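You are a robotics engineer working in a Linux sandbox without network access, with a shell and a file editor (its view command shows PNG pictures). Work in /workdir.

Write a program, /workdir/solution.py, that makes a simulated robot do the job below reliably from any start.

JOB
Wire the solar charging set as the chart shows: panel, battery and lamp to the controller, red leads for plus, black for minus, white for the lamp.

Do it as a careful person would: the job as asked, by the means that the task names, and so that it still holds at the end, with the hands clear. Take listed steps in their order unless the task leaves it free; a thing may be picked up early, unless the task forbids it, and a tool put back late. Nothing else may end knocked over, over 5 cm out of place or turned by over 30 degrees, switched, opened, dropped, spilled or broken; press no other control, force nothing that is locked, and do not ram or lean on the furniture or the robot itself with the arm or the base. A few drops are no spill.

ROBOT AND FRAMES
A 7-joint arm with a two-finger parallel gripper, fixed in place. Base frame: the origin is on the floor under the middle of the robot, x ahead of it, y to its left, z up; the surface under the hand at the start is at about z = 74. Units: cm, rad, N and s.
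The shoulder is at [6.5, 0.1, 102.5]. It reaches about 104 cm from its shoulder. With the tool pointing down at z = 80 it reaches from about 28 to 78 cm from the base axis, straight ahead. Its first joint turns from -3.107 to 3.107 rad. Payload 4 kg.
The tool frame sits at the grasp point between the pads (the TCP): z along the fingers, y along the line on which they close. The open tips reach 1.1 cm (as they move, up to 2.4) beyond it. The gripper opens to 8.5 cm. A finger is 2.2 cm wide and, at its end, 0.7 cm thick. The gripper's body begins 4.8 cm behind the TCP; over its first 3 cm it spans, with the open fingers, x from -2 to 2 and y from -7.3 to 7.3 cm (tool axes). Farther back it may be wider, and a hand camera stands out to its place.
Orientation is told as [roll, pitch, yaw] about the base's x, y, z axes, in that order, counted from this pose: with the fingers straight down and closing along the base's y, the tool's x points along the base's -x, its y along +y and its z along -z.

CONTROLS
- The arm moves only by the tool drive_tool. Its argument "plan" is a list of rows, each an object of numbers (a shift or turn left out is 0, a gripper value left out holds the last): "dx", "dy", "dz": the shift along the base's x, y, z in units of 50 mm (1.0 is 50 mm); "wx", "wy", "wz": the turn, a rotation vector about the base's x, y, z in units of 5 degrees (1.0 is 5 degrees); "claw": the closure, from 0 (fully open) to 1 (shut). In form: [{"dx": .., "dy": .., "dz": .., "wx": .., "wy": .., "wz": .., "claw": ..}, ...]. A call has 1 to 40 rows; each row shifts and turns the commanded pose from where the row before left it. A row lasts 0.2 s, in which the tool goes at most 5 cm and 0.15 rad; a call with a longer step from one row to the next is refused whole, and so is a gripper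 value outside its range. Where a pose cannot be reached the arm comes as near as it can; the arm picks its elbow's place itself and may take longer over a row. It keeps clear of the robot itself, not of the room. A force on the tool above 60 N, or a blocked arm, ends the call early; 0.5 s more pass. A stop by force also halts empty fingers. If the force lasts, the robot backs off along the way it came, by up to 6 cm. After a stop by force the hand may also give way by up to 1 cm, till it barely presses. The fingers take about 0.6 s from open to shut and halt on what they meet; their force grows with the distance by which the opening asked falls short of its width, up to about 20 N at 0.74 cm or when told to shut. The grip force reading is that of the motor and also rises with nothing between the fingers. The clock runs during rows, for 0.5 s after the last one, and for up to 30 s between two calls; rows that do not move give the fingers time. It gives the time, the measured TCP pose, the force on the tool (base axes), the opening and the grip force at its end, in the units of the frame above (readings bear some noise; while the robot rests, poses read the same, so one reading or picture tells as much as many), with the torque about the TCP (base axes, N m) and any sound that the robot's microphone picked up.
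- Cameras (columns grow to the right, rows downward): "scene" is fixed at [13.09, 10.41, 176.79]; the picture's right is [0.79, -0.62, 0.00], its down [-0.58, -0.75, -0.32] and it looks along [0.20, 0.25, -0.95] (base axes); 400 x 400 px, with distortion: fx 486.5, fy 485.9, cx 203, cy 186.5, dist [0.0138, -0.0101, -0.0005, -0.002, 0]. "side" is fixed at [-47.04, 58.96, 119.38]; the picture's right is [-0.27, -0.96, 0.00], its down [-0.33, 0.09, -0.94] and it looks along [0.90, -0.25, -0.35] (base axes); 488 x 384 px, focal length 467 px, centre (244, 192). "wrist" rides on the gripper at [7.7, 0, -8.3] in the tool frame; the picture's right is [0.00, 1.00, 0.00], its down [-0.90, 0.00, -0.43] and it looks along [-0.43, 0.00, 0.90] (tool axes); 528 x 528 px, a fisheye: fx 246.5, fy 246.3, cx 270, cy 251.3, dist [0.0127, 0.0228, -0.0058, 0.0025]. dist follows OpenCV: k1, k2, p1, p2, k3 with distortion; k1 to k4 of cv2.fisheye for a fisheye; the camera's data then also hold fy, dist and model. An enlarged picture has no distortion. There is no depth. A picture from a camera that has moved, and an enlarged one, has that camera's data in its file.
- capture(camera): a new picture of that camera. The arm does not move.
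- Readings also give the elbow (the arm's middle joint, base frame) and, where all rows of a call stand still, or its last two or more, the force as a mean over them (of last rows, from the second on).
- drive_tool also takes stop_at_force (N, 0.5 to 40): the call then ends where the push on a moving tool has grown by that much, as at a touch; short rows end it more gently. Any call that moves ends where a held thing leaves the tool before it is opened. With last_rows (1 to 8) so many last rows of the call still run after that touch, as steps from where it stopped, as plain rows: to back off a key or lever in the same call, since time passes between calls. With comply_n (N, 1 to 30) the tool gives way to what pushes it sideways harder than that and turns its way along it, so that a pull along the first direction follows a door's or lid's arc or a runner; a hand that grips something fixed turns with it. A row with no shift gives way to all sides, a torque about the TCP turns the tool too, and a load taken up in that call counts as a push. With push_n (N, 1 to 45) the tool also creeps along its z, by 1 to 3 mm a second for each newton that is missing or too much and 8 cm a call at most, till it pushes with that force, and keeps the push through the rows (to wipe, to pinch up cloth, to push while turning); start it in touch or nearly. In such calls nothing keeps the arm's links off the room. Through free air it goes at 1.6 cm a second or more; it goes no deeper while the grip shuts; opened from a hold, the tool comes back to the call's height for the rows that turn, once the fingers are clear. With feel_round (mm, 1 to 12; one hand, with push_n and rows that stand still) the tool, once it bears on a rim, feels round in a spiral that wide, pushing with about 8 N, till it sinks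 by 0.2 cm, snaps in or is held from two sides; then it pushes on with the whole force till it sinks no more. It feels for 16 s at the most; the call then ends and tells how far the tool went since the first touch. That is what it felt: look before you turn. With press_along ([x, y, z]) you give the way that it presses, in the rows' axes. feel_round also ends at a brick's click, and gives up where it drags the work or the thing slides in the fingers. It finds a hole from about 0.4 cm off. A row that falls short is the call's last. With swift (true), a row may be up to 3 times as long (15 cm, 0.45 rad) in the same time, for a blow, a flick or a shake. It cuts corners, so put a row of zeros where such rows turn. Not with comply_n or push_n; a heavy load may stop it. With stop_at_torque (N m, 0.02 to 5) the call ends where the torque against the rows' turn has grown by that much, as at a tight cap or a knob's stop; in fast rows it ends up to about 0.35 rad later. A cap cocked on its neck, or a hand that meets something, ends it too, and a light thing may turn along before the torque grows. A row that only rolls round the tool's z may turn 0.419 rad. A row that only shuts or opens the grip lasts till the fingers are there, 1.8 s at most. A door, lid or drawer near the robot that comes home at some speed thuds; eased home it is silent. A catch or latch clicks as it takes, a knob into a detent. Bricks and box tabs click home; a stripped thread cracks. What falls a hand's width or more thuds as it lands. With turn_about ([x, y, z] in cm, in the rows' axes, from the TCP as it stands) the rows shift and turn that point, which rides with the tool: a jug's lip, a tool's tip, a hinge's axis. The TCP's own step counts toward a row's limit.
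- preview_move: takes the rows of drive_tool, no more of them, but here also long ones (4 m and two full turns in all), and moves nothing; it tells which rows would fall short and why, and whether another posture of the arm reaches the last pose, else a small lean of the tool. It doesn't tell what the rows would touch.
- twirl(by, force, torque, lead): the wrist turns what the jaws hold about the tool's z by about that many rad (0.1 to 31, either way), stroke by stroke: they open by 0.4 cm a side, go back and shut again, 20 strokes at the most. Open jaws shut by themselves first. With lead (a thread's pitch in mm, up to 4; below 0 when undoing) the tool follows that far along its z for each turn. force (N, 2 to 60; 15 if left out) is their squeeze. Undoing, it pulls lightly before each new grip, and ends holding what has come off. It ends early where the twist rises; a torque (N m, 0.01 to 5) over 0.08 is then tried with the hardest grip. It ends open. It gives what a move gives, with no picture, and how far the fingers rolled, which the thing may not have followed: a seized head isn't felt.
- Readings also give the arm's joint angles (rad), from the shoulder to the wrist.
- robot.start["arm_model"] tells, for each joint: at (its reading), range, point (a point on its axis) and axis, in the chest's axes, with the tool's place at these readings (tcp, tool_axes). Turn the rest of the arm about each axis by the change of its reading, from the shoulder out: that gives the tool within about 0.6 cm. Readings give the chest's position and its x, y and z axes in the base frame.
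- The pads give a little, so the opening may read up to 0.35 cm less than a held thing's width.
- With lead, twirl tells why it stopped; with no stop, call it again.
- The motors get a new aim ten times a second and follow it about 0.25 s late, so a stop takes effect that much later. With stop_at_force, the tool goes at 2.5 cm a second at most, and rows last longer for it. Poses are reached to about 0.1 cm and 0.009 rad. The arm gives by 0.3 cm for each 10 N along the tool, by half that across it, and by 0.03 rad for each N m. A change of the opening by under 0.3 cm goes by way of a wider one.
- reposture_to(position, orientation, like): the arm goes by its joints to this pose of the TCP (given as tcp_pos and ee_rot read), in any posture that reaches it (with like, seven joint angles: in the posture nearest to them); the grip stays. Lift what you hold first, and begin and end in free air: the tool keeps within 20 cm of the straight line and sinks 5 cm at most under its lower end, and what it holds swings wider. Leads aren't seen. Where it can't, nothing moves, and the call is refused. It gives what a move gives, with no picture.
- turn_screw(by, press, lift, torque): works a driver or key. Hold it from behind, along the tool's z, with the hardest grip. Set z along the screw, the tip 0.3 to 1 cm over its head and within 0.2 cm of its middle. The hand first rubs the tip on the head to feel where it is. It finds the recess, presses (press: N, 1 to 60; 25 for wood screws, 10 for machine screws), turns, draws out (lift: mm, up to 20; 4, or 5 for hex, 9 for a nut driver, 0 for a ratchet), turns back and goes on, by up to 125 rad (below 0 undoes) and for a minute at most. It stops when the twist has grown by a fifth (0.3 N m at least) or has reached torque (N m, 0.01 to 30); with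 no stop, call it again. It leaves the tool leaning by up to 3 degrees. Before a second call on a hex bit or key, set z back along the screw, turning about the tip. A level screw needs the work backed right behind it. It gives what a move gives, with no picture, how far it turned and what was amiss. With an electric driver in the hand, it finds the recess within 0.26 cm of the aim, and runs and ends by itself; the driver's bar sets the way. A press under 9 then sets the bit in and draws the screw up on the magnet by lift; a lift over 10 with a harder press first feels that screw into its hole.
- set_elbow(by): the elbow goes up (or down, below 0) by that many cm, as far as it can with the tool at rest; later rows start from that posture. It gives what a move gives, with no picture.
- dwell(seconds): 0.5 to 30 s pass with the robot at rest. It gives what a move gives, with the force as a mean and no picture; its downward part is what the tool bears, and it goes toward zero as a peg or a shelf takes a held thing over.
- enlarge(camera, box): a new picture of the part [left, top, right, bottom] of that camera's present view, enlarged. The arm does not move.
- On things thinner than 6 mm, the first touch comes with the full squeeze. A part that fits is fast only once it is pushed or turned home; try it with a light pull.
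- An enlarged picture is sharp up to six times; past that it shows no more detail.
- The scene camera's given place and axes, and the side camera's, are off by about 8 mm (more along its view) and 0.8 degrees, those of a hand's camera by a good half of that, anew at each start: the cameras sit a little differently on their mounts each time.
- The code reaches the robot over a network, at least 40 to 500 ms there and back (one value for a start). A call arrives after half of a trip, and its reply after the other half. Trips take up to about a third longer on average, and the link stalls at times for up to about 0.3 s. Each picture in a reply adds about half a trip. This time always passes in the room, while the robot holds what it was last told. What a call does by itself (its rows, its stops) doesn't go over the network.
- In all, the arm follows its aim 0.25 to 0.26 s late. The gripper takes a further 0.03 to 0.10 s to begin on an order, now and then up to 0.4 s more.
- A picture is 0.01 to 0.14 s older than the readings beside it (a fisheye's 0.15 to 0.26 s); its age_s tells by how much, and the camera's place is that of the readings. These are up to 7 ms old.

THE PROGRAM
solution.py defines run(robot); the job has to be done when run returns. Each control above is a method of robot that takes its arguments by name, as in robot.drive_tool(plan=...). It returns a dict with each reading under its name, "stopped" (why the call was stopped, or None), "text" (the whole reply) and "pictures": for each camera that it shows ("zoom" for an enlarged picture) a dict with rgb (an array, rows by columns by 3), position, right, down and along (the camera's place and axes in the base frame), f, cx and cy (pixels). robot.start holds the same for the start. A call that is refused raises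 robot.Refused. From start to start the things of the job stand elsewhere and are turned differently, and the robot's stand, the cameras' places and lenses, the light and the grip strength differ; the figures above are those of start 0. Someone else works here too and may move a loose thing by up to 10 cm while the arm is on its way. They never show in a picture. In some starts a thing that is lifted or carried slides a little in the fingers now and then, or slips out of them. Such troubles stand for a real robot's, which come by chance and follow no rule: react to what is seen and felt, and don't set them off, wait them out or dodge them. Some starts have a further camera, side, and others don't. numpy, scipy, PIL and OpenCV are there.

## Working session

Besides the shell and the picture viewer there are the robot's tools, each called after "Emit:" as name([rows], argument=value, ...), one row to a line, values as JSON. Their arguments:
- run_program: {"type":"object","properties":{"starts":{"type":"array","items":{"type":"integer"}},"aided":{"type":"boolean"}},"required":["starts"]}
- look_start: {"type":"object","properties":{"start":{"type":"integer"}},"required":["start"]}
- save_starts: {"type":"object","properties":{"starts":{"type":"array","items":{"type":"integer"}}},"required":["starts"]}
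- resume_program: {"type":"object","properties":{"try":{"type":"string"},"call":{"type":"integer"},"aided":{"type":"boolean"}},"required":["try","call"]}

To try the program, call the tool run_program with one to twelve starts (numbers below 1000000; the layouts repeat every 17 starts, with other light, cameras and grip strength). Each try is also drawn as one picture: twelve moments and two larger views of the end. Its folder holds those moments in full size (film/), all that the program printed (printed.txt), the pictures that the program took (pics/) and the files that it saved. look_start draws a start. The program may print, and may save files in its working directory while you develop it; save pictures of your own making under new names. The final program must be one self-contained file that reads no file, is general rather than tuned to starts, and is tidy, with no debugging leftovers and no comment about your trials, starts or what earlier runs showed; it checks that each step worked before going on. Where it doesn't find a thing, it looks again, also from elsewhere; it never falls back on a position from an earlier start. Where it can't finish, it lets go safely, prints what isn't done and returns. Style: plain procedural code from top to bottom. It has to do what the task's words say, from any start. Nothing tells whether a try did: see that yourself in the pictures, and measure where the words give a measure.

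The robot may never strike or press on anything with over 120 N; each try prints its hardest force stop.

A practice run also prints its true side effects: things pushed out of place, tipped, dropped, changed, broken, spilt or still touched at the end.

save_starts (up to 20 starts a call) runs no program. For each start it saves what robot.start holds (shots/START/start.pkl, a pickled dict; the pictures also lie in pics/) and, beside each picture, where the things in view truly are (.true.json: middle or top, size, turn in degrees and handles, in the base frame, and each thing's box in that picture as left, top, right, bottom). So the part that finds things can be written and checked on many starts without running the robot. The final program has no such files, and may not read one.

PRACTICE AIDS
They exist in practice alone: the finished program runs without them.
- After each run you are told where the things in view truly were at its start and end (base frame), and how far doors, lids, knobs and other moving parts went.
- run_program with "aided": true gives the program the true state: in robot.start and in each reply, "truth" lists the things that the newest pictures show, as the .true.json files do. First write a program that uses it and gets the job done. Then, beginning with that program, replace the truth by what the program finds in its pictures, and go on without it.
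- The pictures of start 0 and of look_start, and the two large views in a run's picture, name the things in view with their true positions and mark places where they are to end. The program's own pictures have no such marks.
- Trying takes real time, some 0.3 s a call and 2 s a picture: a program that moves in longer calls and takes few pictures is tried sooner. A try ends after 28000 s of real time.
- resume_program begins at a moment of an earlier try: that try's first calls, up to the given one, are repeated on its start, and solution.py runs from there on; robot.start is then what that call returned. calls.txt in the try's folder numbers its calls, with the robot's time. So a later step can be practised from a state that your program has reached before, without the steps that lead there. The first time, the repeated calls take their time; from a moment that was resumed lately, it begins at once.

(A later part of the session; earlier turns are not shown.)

Emit:
run_program(starts=[178,162,151,148,147,143,139,136,141,150,146,140])

```text
start 178: the program ran to its end; ended at 1747 s after 554 calls; force stops 0; side effects: none; picture: runs/024_start178/film.png
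truly, at the start (base frame, cm): red patch lead middle [36.4, 19.7, 74.3]; red lead plug middle [46.5, 23.2, 74.6], turned -89.0 degrees; red lead plug middle [46.6, 16.4, 74.6], turned -89.0 degrees; black patch lead middle [41.3, 4.1, 74.3]; black lead plug middle [49.4, 11.1, 74.6], turned -68.0 degrees; black lead plug middle [52.0, 4.8, 74.6], turned -68.0 degrees; white patch lead middle [33.5, -10.4, 74.2]; white lead plug middle [43.1, -3.8, 74.6], turned -70.0 degrees; white lead plug middle [45.5, -10.2, 74.6], turned -70.0 degrees; black patch lead middle [31.3, -21.4, 74.3]; black lead plug middle [38.3, -13.3, 74.6], turned -60.0 degrees; black lead plug middle [41.8, -19.1, 74.6], turned -59.0 degrees; red patch lead middle [41.0, -21.9, 74.3]; red lead plug middle [50.1, -15.4, 74.6], turned -99.0 degrees; red lead plug middle [49.1, -22.1, 74.6], turned -99.0 degrees; link block middle [44.5, 35.1, 75.9], turned -90.0 degrees
truly, at the end (base frame, cm): red patch lead middle [44.8, 14.9, 76.4]; red lead plug middle [54.5, 20.8, 78.2], turned -90.0 degrees; red lead plug middle [54.5, 8.8, 78.2], turned -90.0 degrees; black patch lead middle [44.8, 11.1, 76.2]; black lead plug middle [54.5, 17.2, 78.2], turned -90.0 degrees; black lead plug middle [54.5, 5.2, 78.2], turned -90.0 degrees; white patch lead middle [45.9, -17.6, 76.7]; white lead plug middle [54.2, -28.2, 78.2], turned -91.0 degrees; white lead plug middle [54.2, -6.8, 78.1], turned -90.0 degrees; black patch lead middle [45.5, -10.0, 76.1]; black lead plug middle [54.5, -2.6, 78.2], turned -90.0 degrees; black lead plug middle [54.5, -18.8, 78.2], turned -90.0 degrees; red patch lead middle [45.9, -8.7, 76.4]; red lead plug middle [54.5, 1.0, 78.2], turned -90.0 degrees; red lead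 plug middle [54.5, -15.2, 78.2], turned -90.0 degrees; wiring chart middle [76.4, -10.2, 87.3], turned -91.0 degrees
 b-5 r-20 r-8 b-17 wph wp r-1 b3f b~ch b19 r~ch r16 w29 w~c w~ w~ w~ w~ w~ w~ w~ w~ w~ w~ w7
Done: panel, battery and lamp are wired to the controller.

start 162: the program ran to its end; ended at 1167 s after 359 calls; force stops 0; side effects: none; picture: runs/024_start162/film.png
truly, at the start (base frame, cm): red patch lead middle [14.6, 45.7, 74.3]; red lead plug middle [19.1, 55.5, 74.6], turned -43.0 degrees; red lead plug middle [24.0, 50.8, 74.6], turned -43.0 degrees; black patch lead middle [23.8, 37.8, 74.3]; black lead plug middle [27.6, 47.8, 74.6], turned -39.0 degrees; black lead plug middle [32.8, 43.5, 74.6], turned -39.0 degrees; white patch lead middle [36.7, 31.2, 74.5]; white lead plug middle [41.1, 42.0, 74.6], turned -40.0 degrees; white lead plug middle [46.3, 37.6, 74.6], turned -40.0 degrees; black patch lead middle [29.7, 26.5, 74.3]; black lead plug middle [36.0, 35.1, 74.6], turned -55.0 degrees; black lead plug middle [39.9, 29.6, 74.6], turned -55.0 degrees; red patch lead middle [42.4, 21.6, 74.3]; red lead plug middle [48.2, 30.6, 74.6], turned -51.0 degrees; red lead plug middle [52.4, 25.3, 74.6], turned -51.0 degrees
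truly, at the end (base frame, cm): red patch lead middle [24.5, 53.1, 76.2]; red lead plug middle [27.4, 63.8, 78.2], turned -45.0 degrees; red lead plug middle [35.9, 55.4, 78.2], turned -45.0 degrees; black patch lead middle [27.3, 50.4, 76.3]; black lead plug middle [29.9, 61.3, 78.2], turned -45.0 degrees; black lead plug middle [38.4, 52.8, 78.2], turned -45.0 degrees; white patch lead middle [47.3, 29.5, 75.9]; white lead plug middle [46.6, 44.1, 78.2], turned -45.0 degrees; white lead plug middle [61.8, 28.9, 78.1], turned -44.0 degrees; black patch lead middle [42.9, 35.5, 76.4]; black lead plug middle [43.9, 47.3, 78.2], turned -45.0 degrees; black lead plug middle [55.4, 35.8, 78.2], turned -45.0 degrees; red patch lead middle [40.4, 37.8, 76.2]; red lead plug middle [41.4, 49.8, 78.2], turned -45.0 degrees; red lead plug middle [52.8, 38.4, 78.2], turned -45.0 degrees
 b-4 r-19 r-7f b~c b-16 wph wp r0 wpc b4f b~c r17 b20 w8 w30
Done: panel, battery and lamp are wired to the controller.

start 151: the program ran to its end; ended at 1301 s after 398 calls; force stops 0; side effects: none; picture: runs/024_start151/film.png
truly, at the start (base frame, cm): red patch lead middle [17.5, 42.7, 74.3]; red lead plug middle [23.0, 51.9, 74.6], turned -50.0 degrees; red lead plug middle [27.4, 46.7, 74.6], turned -50.0 degrees; black patch lead middle [25.9, 33.9, 74.3]; black lead plug middle [29.9, 43.8, 74.6], turned -41.0 degrees; black lead plug middle [35.1, 39.4, 74.6], turned -41.0 degrees; white patch lead middle [40.7, 23.2, 74.3]; white lead plug middle [47.0, 33.2, 74.6], turned -49.0 degrees; white lead plug middle [51.5, 28.0, 74.6], turned -49.0 degrees; black patch lead middle [30.7, 18.1, 74.4]; black lead plug middle [33.9, 28.4, 74.6], turned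 -36.0 degrees; black lead plug middle [39.4, 24.4, 74.6], turned -37.0 degrees; red patch lead middle [45.0, 4.4, 74.3]; red lead plug middle [47.6, 14.7, 74.6], turned -33.0 degrees; red lead plug middle [53.3, 11.1, 74.6], turned -33.0 degrees; resistor block middle [5.6, 55.2, 76.0], turned 135.0 degrees
truly, at the end (base frame, cm): red patch lead middle [24.7, 45.8, 76.2]; red lead plug middle [27.4, 56.8, 78.2], turned -45.0 degrees; red lead plug middle [35.8, 48.3, 78.2], turned -45.0 degrees; black patch lead middle [27.7, 42.9, 76.3]; black lead plug middle [29.9, 54.2, 78.2], turned -45.0 degrees; black lead plug middle [38.4, 45.7, 78.2], turned -45.0 degrees; white patch lead middle [47.8, 22.1, 76.2]; white lead plug middle [46.7, 37.0, 78.2], turned -45.0 degrees; white lead plug middle [61.8, 21.9, 78.2], turned -45.0 degrees; black patch lead middle [43.0, 28.1, 76.2]; black lead plug middle [43.9, 40.2, 78.2], turned -45.0 degrees; black lead plug middle [55.4, 28.8, 78.2], turned -45.0 degrees; red patch lead middle [40.2, 31.0, 76.3]; red lead plug middle [41.4, 42.8, 78.2], turned -45.0 degrees; red lead plug middle [52.8, 31.3, 78.2], turned -45.0 degrees; wiring chart middle [59.4, 60.1, 87.3], turned -42.0 degrees
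 r-20! r-20 b-4 b~c r-8 - b~c b-16 wph wp b3 b20 wp r0 r~ r16 w29 w8
Done: panel, battery and lamp are wired to the controller.

start 148: the program ran to its end; ended at 1134 s after 363 calls; force stops 0; side effects: none; picture: runs/024_start148/film.png
truly, at the start (base frame, cm): red patch lead middle [20.9, 42.7, 74.4]; red lead plug middle [24.1, 52.8, 74.6], turned -38.0 degrees; red lead plug middle [29.7, 48.8, 74.6], turned -38.0 degrees; black patch lead middle [24.3, 43.8, 74.3]; black lead plug middle [29.4, 53.2, 74.6], turned -46.0 degrees; black lead plug middle [34.0, 48.2, 74.6], turned -46.0 degrees; white patch lead middle [39.0, 24.8, 74.3]; white lead plug middle [39.6, 36.6, 74.6], turned -19.0 degrees; white lead plug middle [46.0, 34.3, 74.6], turned -18.0 degrees; black patch lead middle [43.5, 14.3, 74.3]; black lead plug middle [41.7, 25.6, 74.6], turned -1.0 degrees; black lead plug middle [48.3, 22.9, 74.6], turned -8.0 degrees; red patch lead middle [46.3, 18.7, 74.7]; red lead plug middle [53.6, 22.5, 74.7], turned 135.0 degrees; red lead plug middle [57.2, 19.0, 74.6], turned 84.0 degrees
truly, at the end (base frame, cm): red patch lead middle [28.4, 49.2, 76.2]; red lead plug middle [30.9, 60.3, 78.2], turned -45.0 degrees; red lead plug middle [39.4, 51.8, 78.2], turned -45.0 degrees; black patch lead middle [30.7, 46.8, 76.2]; black lead plug middle [33.4, 57.8, 78.2], turned -45.0 degrees; black lead plug middle [41.9, 49.3, 78.2], turned -45.0 degrees; white patch lead middle [51.9, 27.0, 77.0]; white lead plug middle [65.3, 25.4, 78.1], turned -45.0 degrees; white lead plug middle [50.2, 40.6, 78.2], turned -45.0 degrees; black patch lead middle [47.2, 31.2, 76.2]; black lead plug middle [47.4, 43.8, 78.2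], turned -45.0 degrees; black lead plug middle [58.9, 32.3, 78.2], turned -45.0 degrees; red patch lead middle [45.6, 35.0, 77.0]; red lead plug middle [44.9, 46.3, 78.2], turned 135.0 degrees; red lead plug middle [56.3, 34.9, 78.2], turned 135.0 degrees; wiring chart middle [70.7, 52.4, 87.3], turned -43.0 degrees
 b-16 b-4 r-8 r-20 wph wp b20 b~ch b~f b4 r0 r16 w29 w~ch w8
Done: panel, battery and lamp are wired to the controller.

start 147: the program ran to its end; ended at 883 s after 290 calls; force stops 0; side effects: none; picture: runs/024_start147/film.png
truly, at the start (base frame, cm): red patch lead middle [4.9, 51.5, 74.3]; red lead plug middle [12.1, 59.3, 74.6], turned -61.0 degrees; red lead plug middle [15.4, 53.3, 74.6], turned -61.0 degrees; black patch lead middle [15.6, 46.9, 74.3]; black lead plug middle [23.8, 53.8, 74.6], turned -68.0 degrees; black lead plug middle [26.3, 47.5, 74.6], turned -68.0 degrees; white patch lead middle [27.0, 30.1, 74.3]; white lead plug middle [29.7, 41.6, 74.6], turned -30.0 degrees; white lead plug middle [35.6, 38.2, 74.6], turned -30.0 degrees; black patch lead middle [35.4, 26.9, 74.3]; black lead plug middle [40.8, 36.2, 74.6], turned -49.0 degrees; black lead plug middle [45.2, 31.0, 74.6], turned -49.0 degrees; red patch lead middle [40.9, 11.6, 74.3]; red lead plug middle [41.4, 22.3, 74.6], turned -21.0 degrees; red lead plug middle [47.8, 19.9, 74.6], turned -21.0 degrees
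truly, at the end (base frame, cm): red patch lead middle [17.6, 52.8, 76.4]; red lead plug middle [20.3, 63.8, 78.2], turned -45.0 degrees; red lead plug middle [28.8, 55.4, 78.2], turned -45.0 degrees; black patch lead middle [20.3, 50.2, 76.2]; black lead plug middle [22.8, 61.3, 78.2], turned -45.0 degrees; black lead plug middle [31.3, 52.8, 78.2], turned -45.0 degrees; white patch lead middle [11.2, 31.2, 74.8]; white lead plug middle [18.4, 39.5, 75.8], turned -40.0 degrees; white lead plug middle [18.9, 39.3, 74.6], turned -61.0 degrees; black patch lead middle [36.1, 35.0, 76.2]; black lead plug middle [36.8, 47.3, 78.2], turned -45.0 degrees; black lead plug middle [48.3, 35.8, 78.2], turned -45.0 degrees; red patch lead middle [33.2, 37.9, 76.3]; red lead plug middle [34.3, 49.8, 78.2], turned -45.0 degrees; red lead plug middle [45.7, 38.4, 78.2], turned -45.0 degrees; wiring chart middle [48.7, 69.4, 87.3], turned -53.0 degrees
 b-3 r-19 r-7f b-15 wph wph b21 b4 r1 r17 - - - - - - - - - - -
Not done: not wired to the controller: lamp.

start 143: the program ran to its end; ended at 1123 s after 344 calls; force stops 0; side effects: none; picture: runs/024_start143/film.png
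truly, at the start (base frame, cm): red patch lead middle [30.5, 39.5, 74.3]; red lead plug middle [31.3, 50.5, 74.6], turned -16.0 degrees; red lead plug middle [36.6, 47.5, 74.6], turned -20.0 degrees; black patch lead middle [39.2, 34.3, 74.3]; black lead plug middle [44.7, 43.7, 74.6], turned -45.0 degrees; black lead plug middle [48.9, 38.4, 74.6], turned -47.0 degrees; white patch lead middle [39.4, 27.7, 74.3]; white lead plug middle [43.9, 38.5, 74.6], turned -43.0 degrees; white lead plug middle [49.3, 34.3, 74.6], turned -39.0 degrees; black patch lead middle [52.8, 17.1, 74.4]; black lead plug middle [57.2, 26.9, 74.6], turned -43.0 degrees; black lead plug middle [62.1, 22.3, 74.6], turned -44.0 degrees; red patch lead middle [54.9, 10.4, 74.4]; red lead plug middle [64.4, 15.4, 74.6], turned -81.0 degrees; red lead plug middle [65.4, 8.6, 74.6], turned -81.0 degrees
truly, at the end (base frame, cm): red patch lead middle [38.8, 45.8, 76.2]; red lead plug middle [41.5, 56.8, 78.2], turned -45.0 degrees; red lead plug middle [50.0, 48.3, 78.2], turned -45.0 degrees; black patch lead middle [41.5, 43.1, 76.3]; black lead plug middle [44.0, 54.2, 78.2], turned -45.0 degrees; black lead plug middle [52.5, 45.7, 78.2], turned -45.0 degrees; white patch lead middle [61.6, 22.2, 76.0]; white lead plug middle [60.8, 37.0, 78.2], turned -45.0 degrees; white lead plug middle [75.9, 21.9, 78.1], turned -45.0 degrees; black patch lead middle [57.4, 27.9, 76.2]; black lead plug middle [58.1, 40.2, 78.2], turned -45.0 degrees; black lead plug middle [69.5, 28.8, 78.2], turned -45.0 degrees; red patch lead middle [54.3, 31.0, 76.3]; red lead plug middle [55.5, 42.8, 78.2], turned -45.0 degrees; red lead plug middle [66.9, 31.3, 78.2], turned -45.0 degrees; wiring chart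 middle [79.0, 52.7, 87.3], turned -44.0 degrees
 wph b-4 b-16 r-20 r~ r-8 wph wph b20 b4 r~c r0 r16 w29 w8
Done: panel, battery and lamp are wired to the controller.

start 139: the program ran to its end; ended at 1102 s after 352 calls; force stops 0; side effects: none; picture: runs/024_start139/film.png
truly, at the start (base frame, cm): red patch lead middle [20.3, 37.9, 74.3]; red lead plug middle [27.6, 45.8, 74.6], turned -61.0 degrees; red lead plug middle [30.9, 39.8, 74.6], turned -61.0 degrees; black patch lead middle [37.2, 26.6, 74.3]; black lead plug middle [37.1, 37.2, 74.6], turned -18.0 degrees; black lead plug middle [43.6, 35.1, 74.6], turned -18.0 degrees; white patch lead middle [39.8, 14.4, 74.3]; white lead plug middle [42.6, 25.9, 74.6], turned -31.0 degrees; white lead plug middle [48.5, 22.4, 74.6], turned -31.0 degrees; black patch lead middle [54.4, 5.8, 74.3]; black lead plug middle [52.2, 16.3, 74.6], turned -7.0 degrees; black lead plug middle [58.9, 15.5, 74.6], turned -7.0 degrees; red patch lead middle [51.7, -1.0, 74.4]; red lead plug middle [55.5, 8.8, 74.6], turned -37.0 degrees; red lead plug middle [60.8, 4.7, 74.6], turned -40.0 degrees; resistor block middle [12.7, 48.2, 76.0], turned 135.0 degrees
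truly, at the end (base frame, cm): red patch lead middle [31.8, 38.7, 76.2]; red lead plug middle [34.4, 49.7, 78.2], turned -45.0 degrees; red lead plug middle [42.9, 41.2, 78.2], turned -45.0 degrees; black patch lead middle [34.3, 36.3, 76.3]; black lead plug middle [37.0, 47.2, 78.2], turned -45.0 degrees; black lead plug middle [45.5, 38.7, 78.2], turned -45.0 degrees; white patch lead middle [54.1, 15.5, 76.2]; white lead plug middle [53.7, 30.0, 78.3], turned -45.0 degrees; white lead plug middle [68.8, 14.8, 78.2], turned -45.0 degrees; black patch lead middle [50.2, 21.0, 76.2]; black lead plug middle [51.0, 33.2, 78.2], turned -45.0 degrees; black lead plug middle [62.4, 21.7, 78.2], turned -45.0 degrees; red patch lead middle [47.8, 23.3, 76.3]; red lead plug middle [48.4, 35.7, 78.2], turned -45.0 degrees; red lead plug middle [59.9, 24.3, 78.2], turned -45.0 degrees; wiring chart middle [72.5, 45.7, 87.3], turned -39.0 degrees
 b-5 r-21 r-9 b~c b-17f wph wp b3 r~ r15 r~ r-1 b19 w7 w28
Done: panel, battery and lamp are wired to the controller.

start 136: the program ran to its end; ended at 905 s after 279 calls; force stops 0; side effects: none; picture: runs/024_start136/film.png
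truly, at the start (base frame, cm): red patch lead middle [11.8, 46.9, 74.3]; red lead plug middle [17.9, 55.7, 74.6], turned -53.0 degrees; red lead plug middle [21.9, 50.3, 74.6], turned -53.0 degrees; black patch lead middle [25.7, 33.3, 74.3]; black lead plug middle [32.2, 41.8, 74.6], turned -56.0 degrees; black lead plug middle [36.0, 36.2, 74.6], turned -56.0 degrees; white patch lead middle [28.9, 28.8, 74.3]; white lead plug middle [34.6, 39.2, 74.6], turned -45.0 degrees; white lead plug middle [39.3, 34.4, 74.6], turned -45.0 degrees; black patch lead middle [39.5, 19.4, 74.4]; black lead plug middle [42.0, 29.7, 74.6], turned -31.0 degrees; black lead plug middle [47.7, 26.3, 74.6], turned -35.0 degrees; red patch lead middle [46.3, 16.9, 74.3]; red lead plug middle [53.8, 24.6, 74.6], turned -62.0 degrees; red lead plug middle [56.8, 18.5, 74.6], turned -63.0 degrees; wiring chart middle [48.2, 66.0, 87.3], turned -48.0 degrees
truly, at the end (base frame, cm): red patch lead middle [21.2, 49.3, 76.2]; red lead plug middle [23.8, 60.3, 78.2], turned -45.0 degrees; red lead plug middle [32.3, 51.8, 78.2], turned -45.0 degrees; black patch lead middle [24.1, 46.5, 76.2]; black lead plug middle [26.4, 57.8, 78.2], turned -45.0 degrees; black lead plug middle [34.9, 49.3, 78.2], turned -45.0 degrees; white patch lead middle [43.8, 25.9, 76.2]; white lead plug middle [43.1, 40.5, 78.3], turned -44.0 degrees; white lead plug middle [58.2, 25.4, 78.2], turned -45.0 degrees; black patch lead middle [39.6, 31.5, 76.2]; black lead plug middle [40.4, 43.8, 78.2], turned -45.0 degrees; black lead plug middle [51.8, 32.3, 78.2], turned -45.0 degrees; red patch lead middle [36.8, 34.2, 76.4]; red lead plug middle [37.8, 46.3, 78.2], turned -45.0 degrees; red lead plug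 middle [49.3, 34.9, 78.2], turned -45.0 degrees
 r-21 r-9 b-17 b-5f wp b19 b2 r-1 r15 w28 w7f
Done: panel, battery and lamp are wired to the controller.

start 141: the program ran to its end; ended at 1083 s after 313 calls; force stops 0; side effects: none; picture: runs/024_start141/film.png
truly, at the start (base frame, cm): red patch lead middle [16.3, 57.0, 74.3]; red lead plug middle [25.3, 62.9, 74.6], turned -76.0 degrees; red lead plug middle [26.9, 56.2, 74.6], turned -76.0 degrees; black patch lead middle [27.3, 48.6, 74.3]; black lead plug middle [34.8, 56.2, 74.6], turned -63.0 degrees; black lead plug middle [37.9, 50.2, 74.6], turned -63.0 degrees; white patch lead middle [36.8, 33.7, 74.3]; white lead plug middle [46.8, 40.0, 74.6], turned -75.0 degrees; white lead plug middle [48.6, 33.4, 74.6], turned -75.0 degrees; black patch lead middle [51.9, 26.5, 74.3]; black lead plug middle [57.5, 35.6, 74.6], turned -50.0 degrees; black lead plug middle [61.9, 30.3, 74.6], turned -50.0 degrees; red patch lead middle [53.8, 13.5, 74.3]; red lead plug middle [59.8, 22.4, 74.6], turned -53.0 degrees; red lead plug middle [64.0, 16.9, 74.6], turned -53.0 degrees; red lamp block middle [8.1, 57.7, 76.3], turned -45.0 degrees
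truly, at the end (base frame, cm): red patch lead middle [31.9, 52.7, 76.4]; red lead plug middle [34.4, 63.8, 78.2], turned -45.0 degrees; red lead plug middle [42.9, 55.4, 78.2], turned -45.0 degrees; black patch lead middle [34.3, 50.3, 76.2]; black lead plug middle [37.0, 61.3, 78.2], turned -45.0 degrees; black lead plug middle [45.4, 52.8, 78.2], turned -46.0 degrees; white patch lead middle [54.1, 29.7, 76.1]; white lead plug middle [53.7, 44.1, 78.2], turned -45.0 degrees; white lead plug middle [68.8, 29.0, 78.2], turned -46.0 degrees; black patch lead middle [50.2, 35.1, 76.2]; black lead plug middle [51.0, 47.3, 78.2], turned -45.0 degrees; black lead plug middle [62.4, 35.9, 78.2], turned -45.0 degrees; red patch lead middle [47.3, 37.9, 76.3]; red lead plug middle [48.4, 49.8, 78.2], turned -45.0 degrees; red lead plug middle [59.9, 38.4, 78.2], turned -45.0 degrees
 b-17 b-5 r-8 r-20 wp wp wp b19 b3 r0 r16 w7 w29
Done: panel, battery and lamp are wired to the controller.

start 150: the program ran to its end; ended at 1156 s after 371 calls; force stops 0; side effects: none; picture: runs/024_start150/film.png
truly, at the start (base frame, cm): red patch lead middle [21.5, 50.5, 74.3]; red lead plug middle [28.1, 59.0, 74.6], turned -56.0 degrees; red lead plug middle [31.8, 53.3, 74.6], turned -56.0 degrees; black patch lead middle [40.6, 37.5, 74.3]; black lead plug middle [40.0, 48.2, 74.6], turned -15.0 degrees; black lead plug middle [46.6, 46.4, 74.6], turned -15.0 degrees; white patch lead middle [45.2, 26.3, 74.3]; white lead plug middle [46.1, 37.9, 74.6], turned -17.0 degrees; white lead plug middle [52.5, 35.9, 74.6], turned -17.0 degrees; black patch lead middle [47.3, 15.8, 74.3]; black lead plug middle [50.6, 25.9, 74.6], turned -37.0 degrees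; black lead plug middle [56.1, 21.9, 74.6], turned -37.0 degrees; red patch lead middle [61.7, 9.4, 74.3]; red lead plug middle [62.5, 20.0, 74.6], turned -23.0 degrees; red lead plug middle [68.8, 17.4, 74.6], turned -23.0 degrees; red lamp block middle [11.6, 54.2, 76.3], turned -45.0 degrees
truly, at the end (base frame, cm): red patch lead middle [35.4, 49.2, 76.3]; red lead plug middle [38.0, 60.3, 78.2], turned -45.0 degrees; red lead plug middle [46.4, 51.8, 78.2], turned -45.0 degrees; black patch lead middle [37.9, 46.7, 76.2]; black lead plug middle [40.5, 57.8, 78.2], turned -45.0 degrees; black lead plug middle [49.0, 49.3, 78.2], turned -45.0 degrees; white patch lead middle [59.3, 27.2, 76.6]; white lead plug middle [72.4, 25.4, 78.1], turned -45.0 degrees; white lead plug middle [57.3, 40.5, 78.2], turned -44.0 degrees; black patch lead middle [53.8, 31.5, 76.2]; black lead plug middle [54.5, 43.8, 78.2], turned -45.0 degrees; black lead plug middle [66.0, 32.3, 78.2], turned -45.0 degrees; red patch lead middle [51.0, 34.3, 76.3]; red lead plug middle [52.0, 46.3, 78.2], turned -45.0 degrees; red lead plug middle [63.4, 34.9, 78.2], turned -45.0 degrees; wiring chart middle [73.0, 61.8, 87.3], turned -39.0 degrees
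 b-7 b-19 r-10 r-22 wph wph b17! b17 b1 r-3! r-3 r14 w27 w~ch w~ w5
Done: panel, battery and lamp are wired to the controller.

start 146: the program ran to its end; ended at 884 s after 290 calls; force stops 0; side effects: none; picture: runs/024_start146/film.png
truly, at the start (base frame, cm): red patch lead middle [16.1, 43.1, 74.3]; red lead plug middle [21.3, 52.4, 74.6], turned -48.0 degrees; red lead plug middle [25.9, 47.4, 74.6], turned -48.0 degrees; black patch lead middle [31.1, 38.4, 74.3]; black lead plug middle [35.2, 48.3, 74.6], turned -41.0 degrees; black lead plug middle [40.3, 43.8, 74.6], turned -41.0 degrees; white patch lead middle [34.8, 23.9, 74.3]; white lead plug middle [35.1, 35.7, 74.6], turned -18.0 degrees; white lead plug middle [41.6, 33.6, 74.6], turned -18.0 degrees; black patch lead middle [51.0, 20.0, 74.3]; black lead plug middle [52.1, 30.7, 74.6], turned -24.0 degrees; black lead plug middle [58.4, 27.8, 74.6], turned -25.0 degrees; red patch lead middle [52.0, 11.8, 74.4]; red lead plug middle [57.7, 20.6, 74.6], turned -51.0 degrees; red lead plug middle [62.2, 15.5, 74.6], turned -53.0 degrees
truly, at the end (base frame, cm): red patch lead middle [28.0, 49.6, 76.3]; red lead plug middle [30.9, 60.3, 78.2], turned -45.0 degrees; red lead plug middle [39.4, 51.8, 78.2], turned -45.0 degrees; black patch lead middle [30.9, 46.7, 76.2]; black lead plug middle [33.4, 57.8, 78.2], turned -45.0 degrees; black lead plug middle [41.9, 49.3, 78.2], turned -45.0 degrees; white patch lead middle [50.6, 26.1, 76.1]; white lead plug middle [50.2, 40.6, 78.2], turned -45.0 degrees; white lead plug middle [65.3, 25.4, 78.2], turned -45.0 degrees; black patch lead middle [46.7, 31.5, 76.1]; black lead plug middle [47.4, 43.8, 78.2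], turned -45.0 degrees; black lead plug middle [58.9, 32.3, 78.2], turned -45.0 degrees; red patch lead middle [43.9, 34.3, 76.3]; red lead plug middle [44.9, 46.3, 78.2], turned -45.0 degrees; red lead plug middle [56.4, 34.9, 78.2], turned -45.0 degrees; wiring chart middle [65.4, 57.8, 87.3], turned -37.0 degrees
 b-4 b-16 r-20 r~c r-8 wp b20 b3 r0 r16 w8 w29
Done: panel, battery and lamp are wired to the controller.

start 140: the program ran to its end; ended at 944 s after 309 calls; force stops 0; side effects: none; picture: runs/024_start140/film.png
truly, at the start (base frame, cm): red patch lead middle [21.9, 57.4, 74.3]; red lead plug middle [27.3, 66.6, 74.6], turned -49.0 degrees; red lead plug middle [31.8, 61.5, 74.6], turned -49.0 degrees; black patch lead middle [26.4, 43.6, 74.3]; black lead plug middle [34.6, 50.5, 74.6], turned -69.0 degrees; black lead plug middle [37.0, 44.2, 74.6], turned -69.0 degrees; white patch lead middle [38.4, 28.9, 74.3]; white lead plug middle [41.2, 40.4, 74.6], turned -31.0 degrees; white lead plug middle [47.1, 36.9, 74.6], turned -31.0 degrees; black patch lead middle [47.5, 20.3, 74.4]; black lead plug middle [51.6, 30.2, 74.6], turned -40.0 degrees; black lead plug middle [56.7, 25.5, 74.6], turned -43.0 degrees; red patch lead middle [51.3, 14.1, 74.4]; red lead plug middle [59.3, 20.8, 74.6], turned -69.0 degrees; red lead plug middle [61.9, 15.6, 74.6], turned -64.0 degrees; red lamp block middle [8.1, 57.7, 76.3], turned -45.0 degrees
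truly, at the end (base frame, cm): red patch lead middle [31.9, 52.7, 76.3]; red lead plug middle [34.4, 63.8, 78.2], turned -45.0 degrees; red lead plug middle [42.9, 55.4, 78.2], turned -45.0 degrees; black patch lead middle [34.3, 50.4, 76.2]; black lead plug middle [37.0, 61.3, 78.2], turned -45.0 degrees; black lead plug middle [45.5, 52.8, 78.2], turned -45.0 degrees; white patch lead middle [54.1, 29.6, 76.1]; white lead plug middle [53.7, 44.1, 78.2], turned -45.0 degrees; white lead plug middle [68.8, 29.0, 78.2], turned -45.0 degrees; black patch lead middle [49.7, 35.7, 76.1]; black lead plug middle [51.0, 47.3, 78.2], turned -45.0 degrees; black lead plug middle [62.4, 35.9, 78.2], turned -45.0 degrees; red patch lead middle [48.2, 37.3, 76.2]; red lead plug middle [48.4, 49.8, 78.2], turned -44.0 degrees; red lead plug middle [59.9, 38.4, 78.2], turned -45.0 degrees; wiring chart middle [62.3, 67.5, 87.3], turned -45.0 degrees
 b-17 b-5 r-8 r~c r-20 wp wp b19 b3 r0 r16 w7 w29
Done: panel, battery and lamp are wired to the controller.
```

```bash
cd /workdir; ls; wc -l src/*.py solution.py; cat build.sh; cat src/a_base.py
```

```text
build.sh
dev
pics
runs
shots
solution.py
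src
start0
view
   271 src/a_base.py
   205 src/b_set.py
   230 src/c_leads.py
   533 src/d_work.py
    17 src/dbg.py
   161 src/z_aided.py
    69 src/z_flip.py
    11 src/z_jam.py
    24 src/z_probe.py
    27 src/z_proud.py
    26 src/z_survey.py
  1256 solution.py
  2830 total
cd /workdir && cat src/a_base.py src/b_set.py src/c_leads.py src/dbg.py src/d_work.py > solution.py && python3 -m pyflakes solution.py 2>/dev/null; python3 -c "import ast;ast.parse(open('solution.py').read())"
"""Wires the solar charging set: panel, battery and lamp to the controller.

All work is done in the set's own frame (cm): x to the right along the row of
sockets, y into the modules' front faces, z up from the table.
"""
from types import SimpleNamespace

import cv2
import numpy as np
from scipy import ndimage
from scipy.optimize import least_squares
from scipy.spatial.transform import Rotation

SHOULDER = np.array([6.5, 0.1, 102.5])  # base frame
WRIST = 31.0            # from the wrist to the TCP
WRIST_REACH = 26.0, 70.0  # from the shoulder to the wrist, with the elbow clear of its stops
TABLE_Z = 74.0          # base frame; refined from the sockets
SOCKET_Z = 4.2          # sockets above the table
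LOOK_Z = 33.0           # height of the hand while it searches
DISC_R = 0.95           # coloured disc round a socket
TABLE_DEPTH = 30.0      # free table in front of the sockets
SIDE_ROOM = 13.0        # free space beyond the outer sockets
COLOURS = ("red", "black", "white")
# The chart, in sockets counted from the left: panel + -, controller's panel + -,
# battery + - and lamp, battery + -, lamp.
CHART = (("panel", (0, 1, 2, 3)), ("battery", (4, 5, 7, 8)), ("lamp", (6, 9)))

# A plug, measured from the middle of its barrel.
BARREL = 1.2            # diameter
CABLE = 0.4             # diameter
TIP = {"red": 2.9, "black": 2.9, "white": 2.3}
TAIL = 2.2
HOME = 1.4              # from the socket's face when it is pushed home
CABLE_LENGTH = 33.0     # from tail to tail

LEAN = 0.26             # keeps the hand off the modules while it plugs
MAX_YAW = 1.95          # keeps the hand camera off the modules
CARRY = 5.3             # lifts the fingertips over hanging cables
GUARD = 4.0             # N; ends any move near the leads
FINGER = 2.38           # nearly shut tips beyond the TCP
CELL = 0.1              # grid of the top views
STEP = 0.5              # between the points of a traced cable
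TOOL_DOWN = np.diag([-1.0, 1.0, -1.0])
X, Y, Z = np.eye(3)


# ---------------------------------------------------------------- geometry

def heading(angle):
    """Level unit vector, turned by angle to the left from y."""
    return np.array([-np.sin(angle), np.cos(angle), 0.0])


def angle_of(vector):
    return np.arctan2(-vector[0], vector[1])


def wrap(angle):
    return (angle + np.pi) % (2 * np.pi) - np.pi


def hand_axes(yaw, lean):
    """Tool axes with the fingers leaning toward heading(yaw) and the camera behind them."""
    return Rotation.from_euler("xyz", [0, -lean, yaw + np.pi / 2]).as_matrix() @ TOOL_DOWN


def project(cam, points):
    """Pixels at which a camera sees points."""
    c = (np.asarray(points, float) - cam.pos) @ cam.axes
    if cam.model == "fisheye":
        r = np.hypot(c[..., 0], c[..., 1]) + 1e-9
        t = np.arctan2(r, c[..., 2])
        scale = t * (1 + sum(k * t ** (2 * i + 2) for i, k in enumerate(cam.dist))) / r
    else:
        scale = 1 / np.maximum(c[..., 2], 1e-6)
    return c[..., :2] * scale[..., None] * cam.f + cam.centre


def sight_lines(cam, pixels):
    """Unit directions in which a camera sees pixels."""
    pixels = np.asarray(pixels, float).reshape(-1, 1, 2)
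    matrix = np.array([[cam.f[0], 0, cam.centre[0]], [0, cam.f[1], cam.centre[1]], [0, 0, 1]])
    undo = cv2.fisheye.undistortPoints if cam.model == "fisheye" else cv2.undistortPoints
    flat = undo(pixels, matrix, cam.dist).reshape(-1, 2)
    lines = np.c_[flat, np.ones(len(flat))] @ cam.axes.T
    return lines / np.linalg.norm(lines, axis=1, keepdims=True)


def on_level(cam, pixels, z):
    """Points at height z that a camera sees at pixels."""
    lines = sight_lines(cam, pixels)
    return cam.pos + lines * (z - cam.pos[2]) / np.minimum(lines[:, 2:], -1e-3)


def sample(cam, points, image=None):
    """The picture's values at a grid of points; nan outside of it."""
    pixels = project(cam, points).astype(np.float32)
    return cv2.remap(cam.rgb if image is None else image, pixels[..., 0], pixels[..., 1],
                     cv2.INTER_LINEAR, borderMode=cv2.BORDER_CONSTANT, borderValue=(np.nan,) * 3)


def camera(st, picture, error=np.zeros(6)):
    """A picture with its camera's place in the working frame, corrected for a mounting error."""
    axes = np.array([picture["right"], picture["down"], picture["along"]], float).T
    pos = np.asarray(picture["position"], float) + axes @ error[:3]
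    axes = axes @ Rotation.from_rotvec(error[3:]).as_matrix()
    return SimpleNamespace(
        rgb=np.asarray(picture["rgb"], np.float32), model=picture.get("model"),
        pos=(pos - st.origin) @ st.frame, axes=st.frame.T @ axes,
        f=np.array([picture["f"], picture.get("fy", picture["f"])], float),
        centre=np.array([picture["cx"], picture["cy"]], float),
        dist=np.asarray(picture.get("dist", np.zeros(4)), float))


def set_frame(st, origin, yaw):
    """Moves the working frame to a place and turn given in the present one."""
    st.origin = st.origin + st.frame @ origin
    st.frame = st.frame @ Rotation.from_rotvec(yaw * Z).as_matrix()


# --------------------------------------------------------------------- arm

def base_pose(reply):
    return (np.array(reply["tcp_pos"], float),
            Rotation.from_euler("xyz", reply["ee_rot"]).as_matrix() @ TOOL_DOWN)


def tool_pose(st):
    """Measured place and axes of the tool."""
    pos, axes = base_pose(st.reply)
    return (pos - st.origin) @ st.frame, st.frame.T @ axes


def aimed_pose(st):
    """Commanded place and axes of the tool."""
    return (st.aim[0] - st.origin) @ st.frame, st.frame.T @ st.aim[1]


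def tool_force(st):
    return np.array(st.reply.get("mean force", st.reply["contact_force"]), float) @ st.frame


def note_reply(st):
    st.heard += " ".join(line for line in st.reply["text"].splitlines() if line.startswith("heard"))


def plan_rows(st, poses, step, turn_step=0.11):
    """Rows that lead through poses (place, axes) in straight lines, and the pose after each."""
    rows, aims = [], []
    pos, axes = st.aim
    for goal, goal_axes in poses:
        goal, goal_axes = st.origin + st.frame @ goal, st.frame @ goal_axes
        turn = Rotation.from_matrix(goal_axes @ axes.T).as_rotvec()
        count = int(np.ceil(max(np.linalg.norm(goal - pos) / step, np.linalg.norm(turn) / turn_step, 1e-6)))
        values = np.r_[(goal - pos) / 5, np.degrees(turn) / 5] / count
        for i in range(1, count + 1):
            rows.append(dict(zip(("dx", "dy", "dz", "wx", "wy", "wz"), map(float, values))))
            aims.append((pos + (goal - pos) * i / count,
                         Rotation.from_rotvec(turn * i / count).as_matrix() @ axes))
        pos, axes = goal, goal_axes
    return rows, aims


def drive(st, poses, step=3.0, rest=2, **options):
    """Leads the tool through poses and lets it rest for some rows; False if it was stopped."""
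    rows, aims = plan_rows(st, poses, step)
    rows += [{"dx": 0.0}] * rest
    aims += aims[-1:] * rest
    for first in range(0, len(rows), 40):
        st.reply = st.robot.drive_tool(plan=rows[first:first + 40], **options)
        note_reply(st)
        dbg_move(st, aims[first:first + 40][-1], options)  #DBG
        if st.reply["stopped"]:
            st.aim = base_pose(st.reply)
            return False
        st.aim = aims[first:first + 40][-1]
    pos, axes = base_pose(st.reply)
    if np.linalg.norm(tool_force(st)) < 1.5 and rest >= 2:
        if np.linalg.norm(pos - st.aim[0]) > 0.25:
            st.aim = pos, st.aim[1]
        if Rotation.from_matrix(axes @ st.aim[1].T).magnitude() > 0.02:
            st.aim = st.aim[0], axes
    return True


def shift(st, by, **options):
    pos, axes = aimed_pose(st)
    return drive(st, [(pos + by, axes)], **options)


def set_opening(st, width):
    """Opens or shuts the fingers to a width in cm; 0 grips."""
    claw = float(np.clip(1 - width / 8.5, 0, 1))
    st.reply = st.robot.drive_tool(plan=[{"claw": claw}, {"claw": claw}])
    dbg_move(st, st.aim, {"claw": claw})  #DBG


def joint_pose(st, joints):
    """Place and axes of the tool in the base frame at these joint angles."""
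    model = st.robot.start["arm_model"]
    pos, axes = np.array(model["tcp"], float), np.array(model["tool_axes"], float).T
    for angle, at, point, axis in list(zip(joints, model["at"], model["point"], model["axis"]))[::-1]:
        turn = Rotation.from_rotvec((angle - at) * np.array(axis)).as_matrix()
        pos, axes = point + turn @ (pos - point), turn @ axes
    return pos + st.robot.start["chest position"], axes


def shoulder(st):
    return (SHOULDER - st.origin) @ st.frame


def in_posture(st):
    """Whether the elbow is out to the left and joint 6 bent backward, which leaves joint 7 room to turn both ways."""
    joints = st.reply["joint angles"]
    return joints[1] > 0.3 and joints[2] > 0.85 and 1 < joints[4] < 2.9 and joints[5] < 0


def move_joints(st, joints):
    """Takes the arm to these joint angles; False, with nothing moved, if it finds no way there."""
    pos, axes = joint_pose(st, joints)
    angles = Rotation.from_matrix(axes @ TOOL_DOWN).as_euler("xyz")
    try:
        st.reply = st.robot.reposture_to(position=pos.tolist(), orientation=angles.tolist(), like=joints.tolist())
    except st.robot.Refused:
        dbg("refused", joints)  #DBG
        return False
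    st.aim = base_pose(st.reply)
    dbg_move(st, st.aim, {"reposture": 1})  #DBG
    return True


def take_posture(st, place):
    """Brings the arm into its working posture, facing a place; short steps keep it over the table."""
    goals = np.array([[0, 0, 0, 2.0, 0, 1.15, 0],                # wrist in line with the arm
                      [0, 0, 0, 2.0, 2.6, -1.15, 0],             # wrist turned over
                      [1.05, 0.62, 1.8, 1.6, 2.45, -1.5, 0.6]])  # elbow swung out
    goals[:, 0] += angle_of(st.frame @ (place - shoulder(st))) + np.pi / 2
    farther_out = np.array([0, 0.18, 0, 0, -0.2, 0, 0.1])
    turned_over = st.reply["joint angles"][4] > 1 and st.reply["joint angles"][5] < 0
    for goal in goals[2 * turned_over:]:
        here = np.array(st.reply["joint angles"])
        for joints in np.linspace(here, goal, int(abs(goal - here).max() / 0.7) + 2)[1:]:
            if (move_joints(st, joints) or move_joints(st, joints + farther_out)) and st.reply["stopped"]:
                return False
    return in_posture(st)


def wrist_picture(st):
    return st.robot.capture(camera="wrist")["pictures"]["wrist"]


def close_picture(st, points):
    """An enlarged picture of the hand camera that takes in these points."""
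    pos, axes = tool_pose(st)
    lens = SimpleNamespace(**vars(st.lens))
    lens.pos, lens.axes = pos + axes @ lens.pos, axes @ lens.axes
    pixels = project(lens, points)
    middle = (pixels.min(axis=0) + pixels.max(axis=0)) / 2
    half = np.maximum(np.ptp(pixels, axis=0) / 2, 30)
    size = lens.rgb.shape[1::-1]
    box = np.r_[np.maximum(middle - half, 0), np.minimum(middle + half, size)]
    reply = st.robot.enlarge(camera="wrist", box=[int(v) for v in box])
    st.truths.append(reply.get("truth"))  #DBG
    return reply["pictures"]["zoom"]


def viewpoint(st, target, distance, yaw, lean, below=0.0):
    """Tool pose from which the hand camera sees target on its axis, or so many rad below it."""
    axes = hand_axes(yaw, lean)
    along = axes @ st.lens.axes @ [0, -np.sin(below), np.cos(below)]
    return target - distance * along - axes @ st.lens.pos, axes
```

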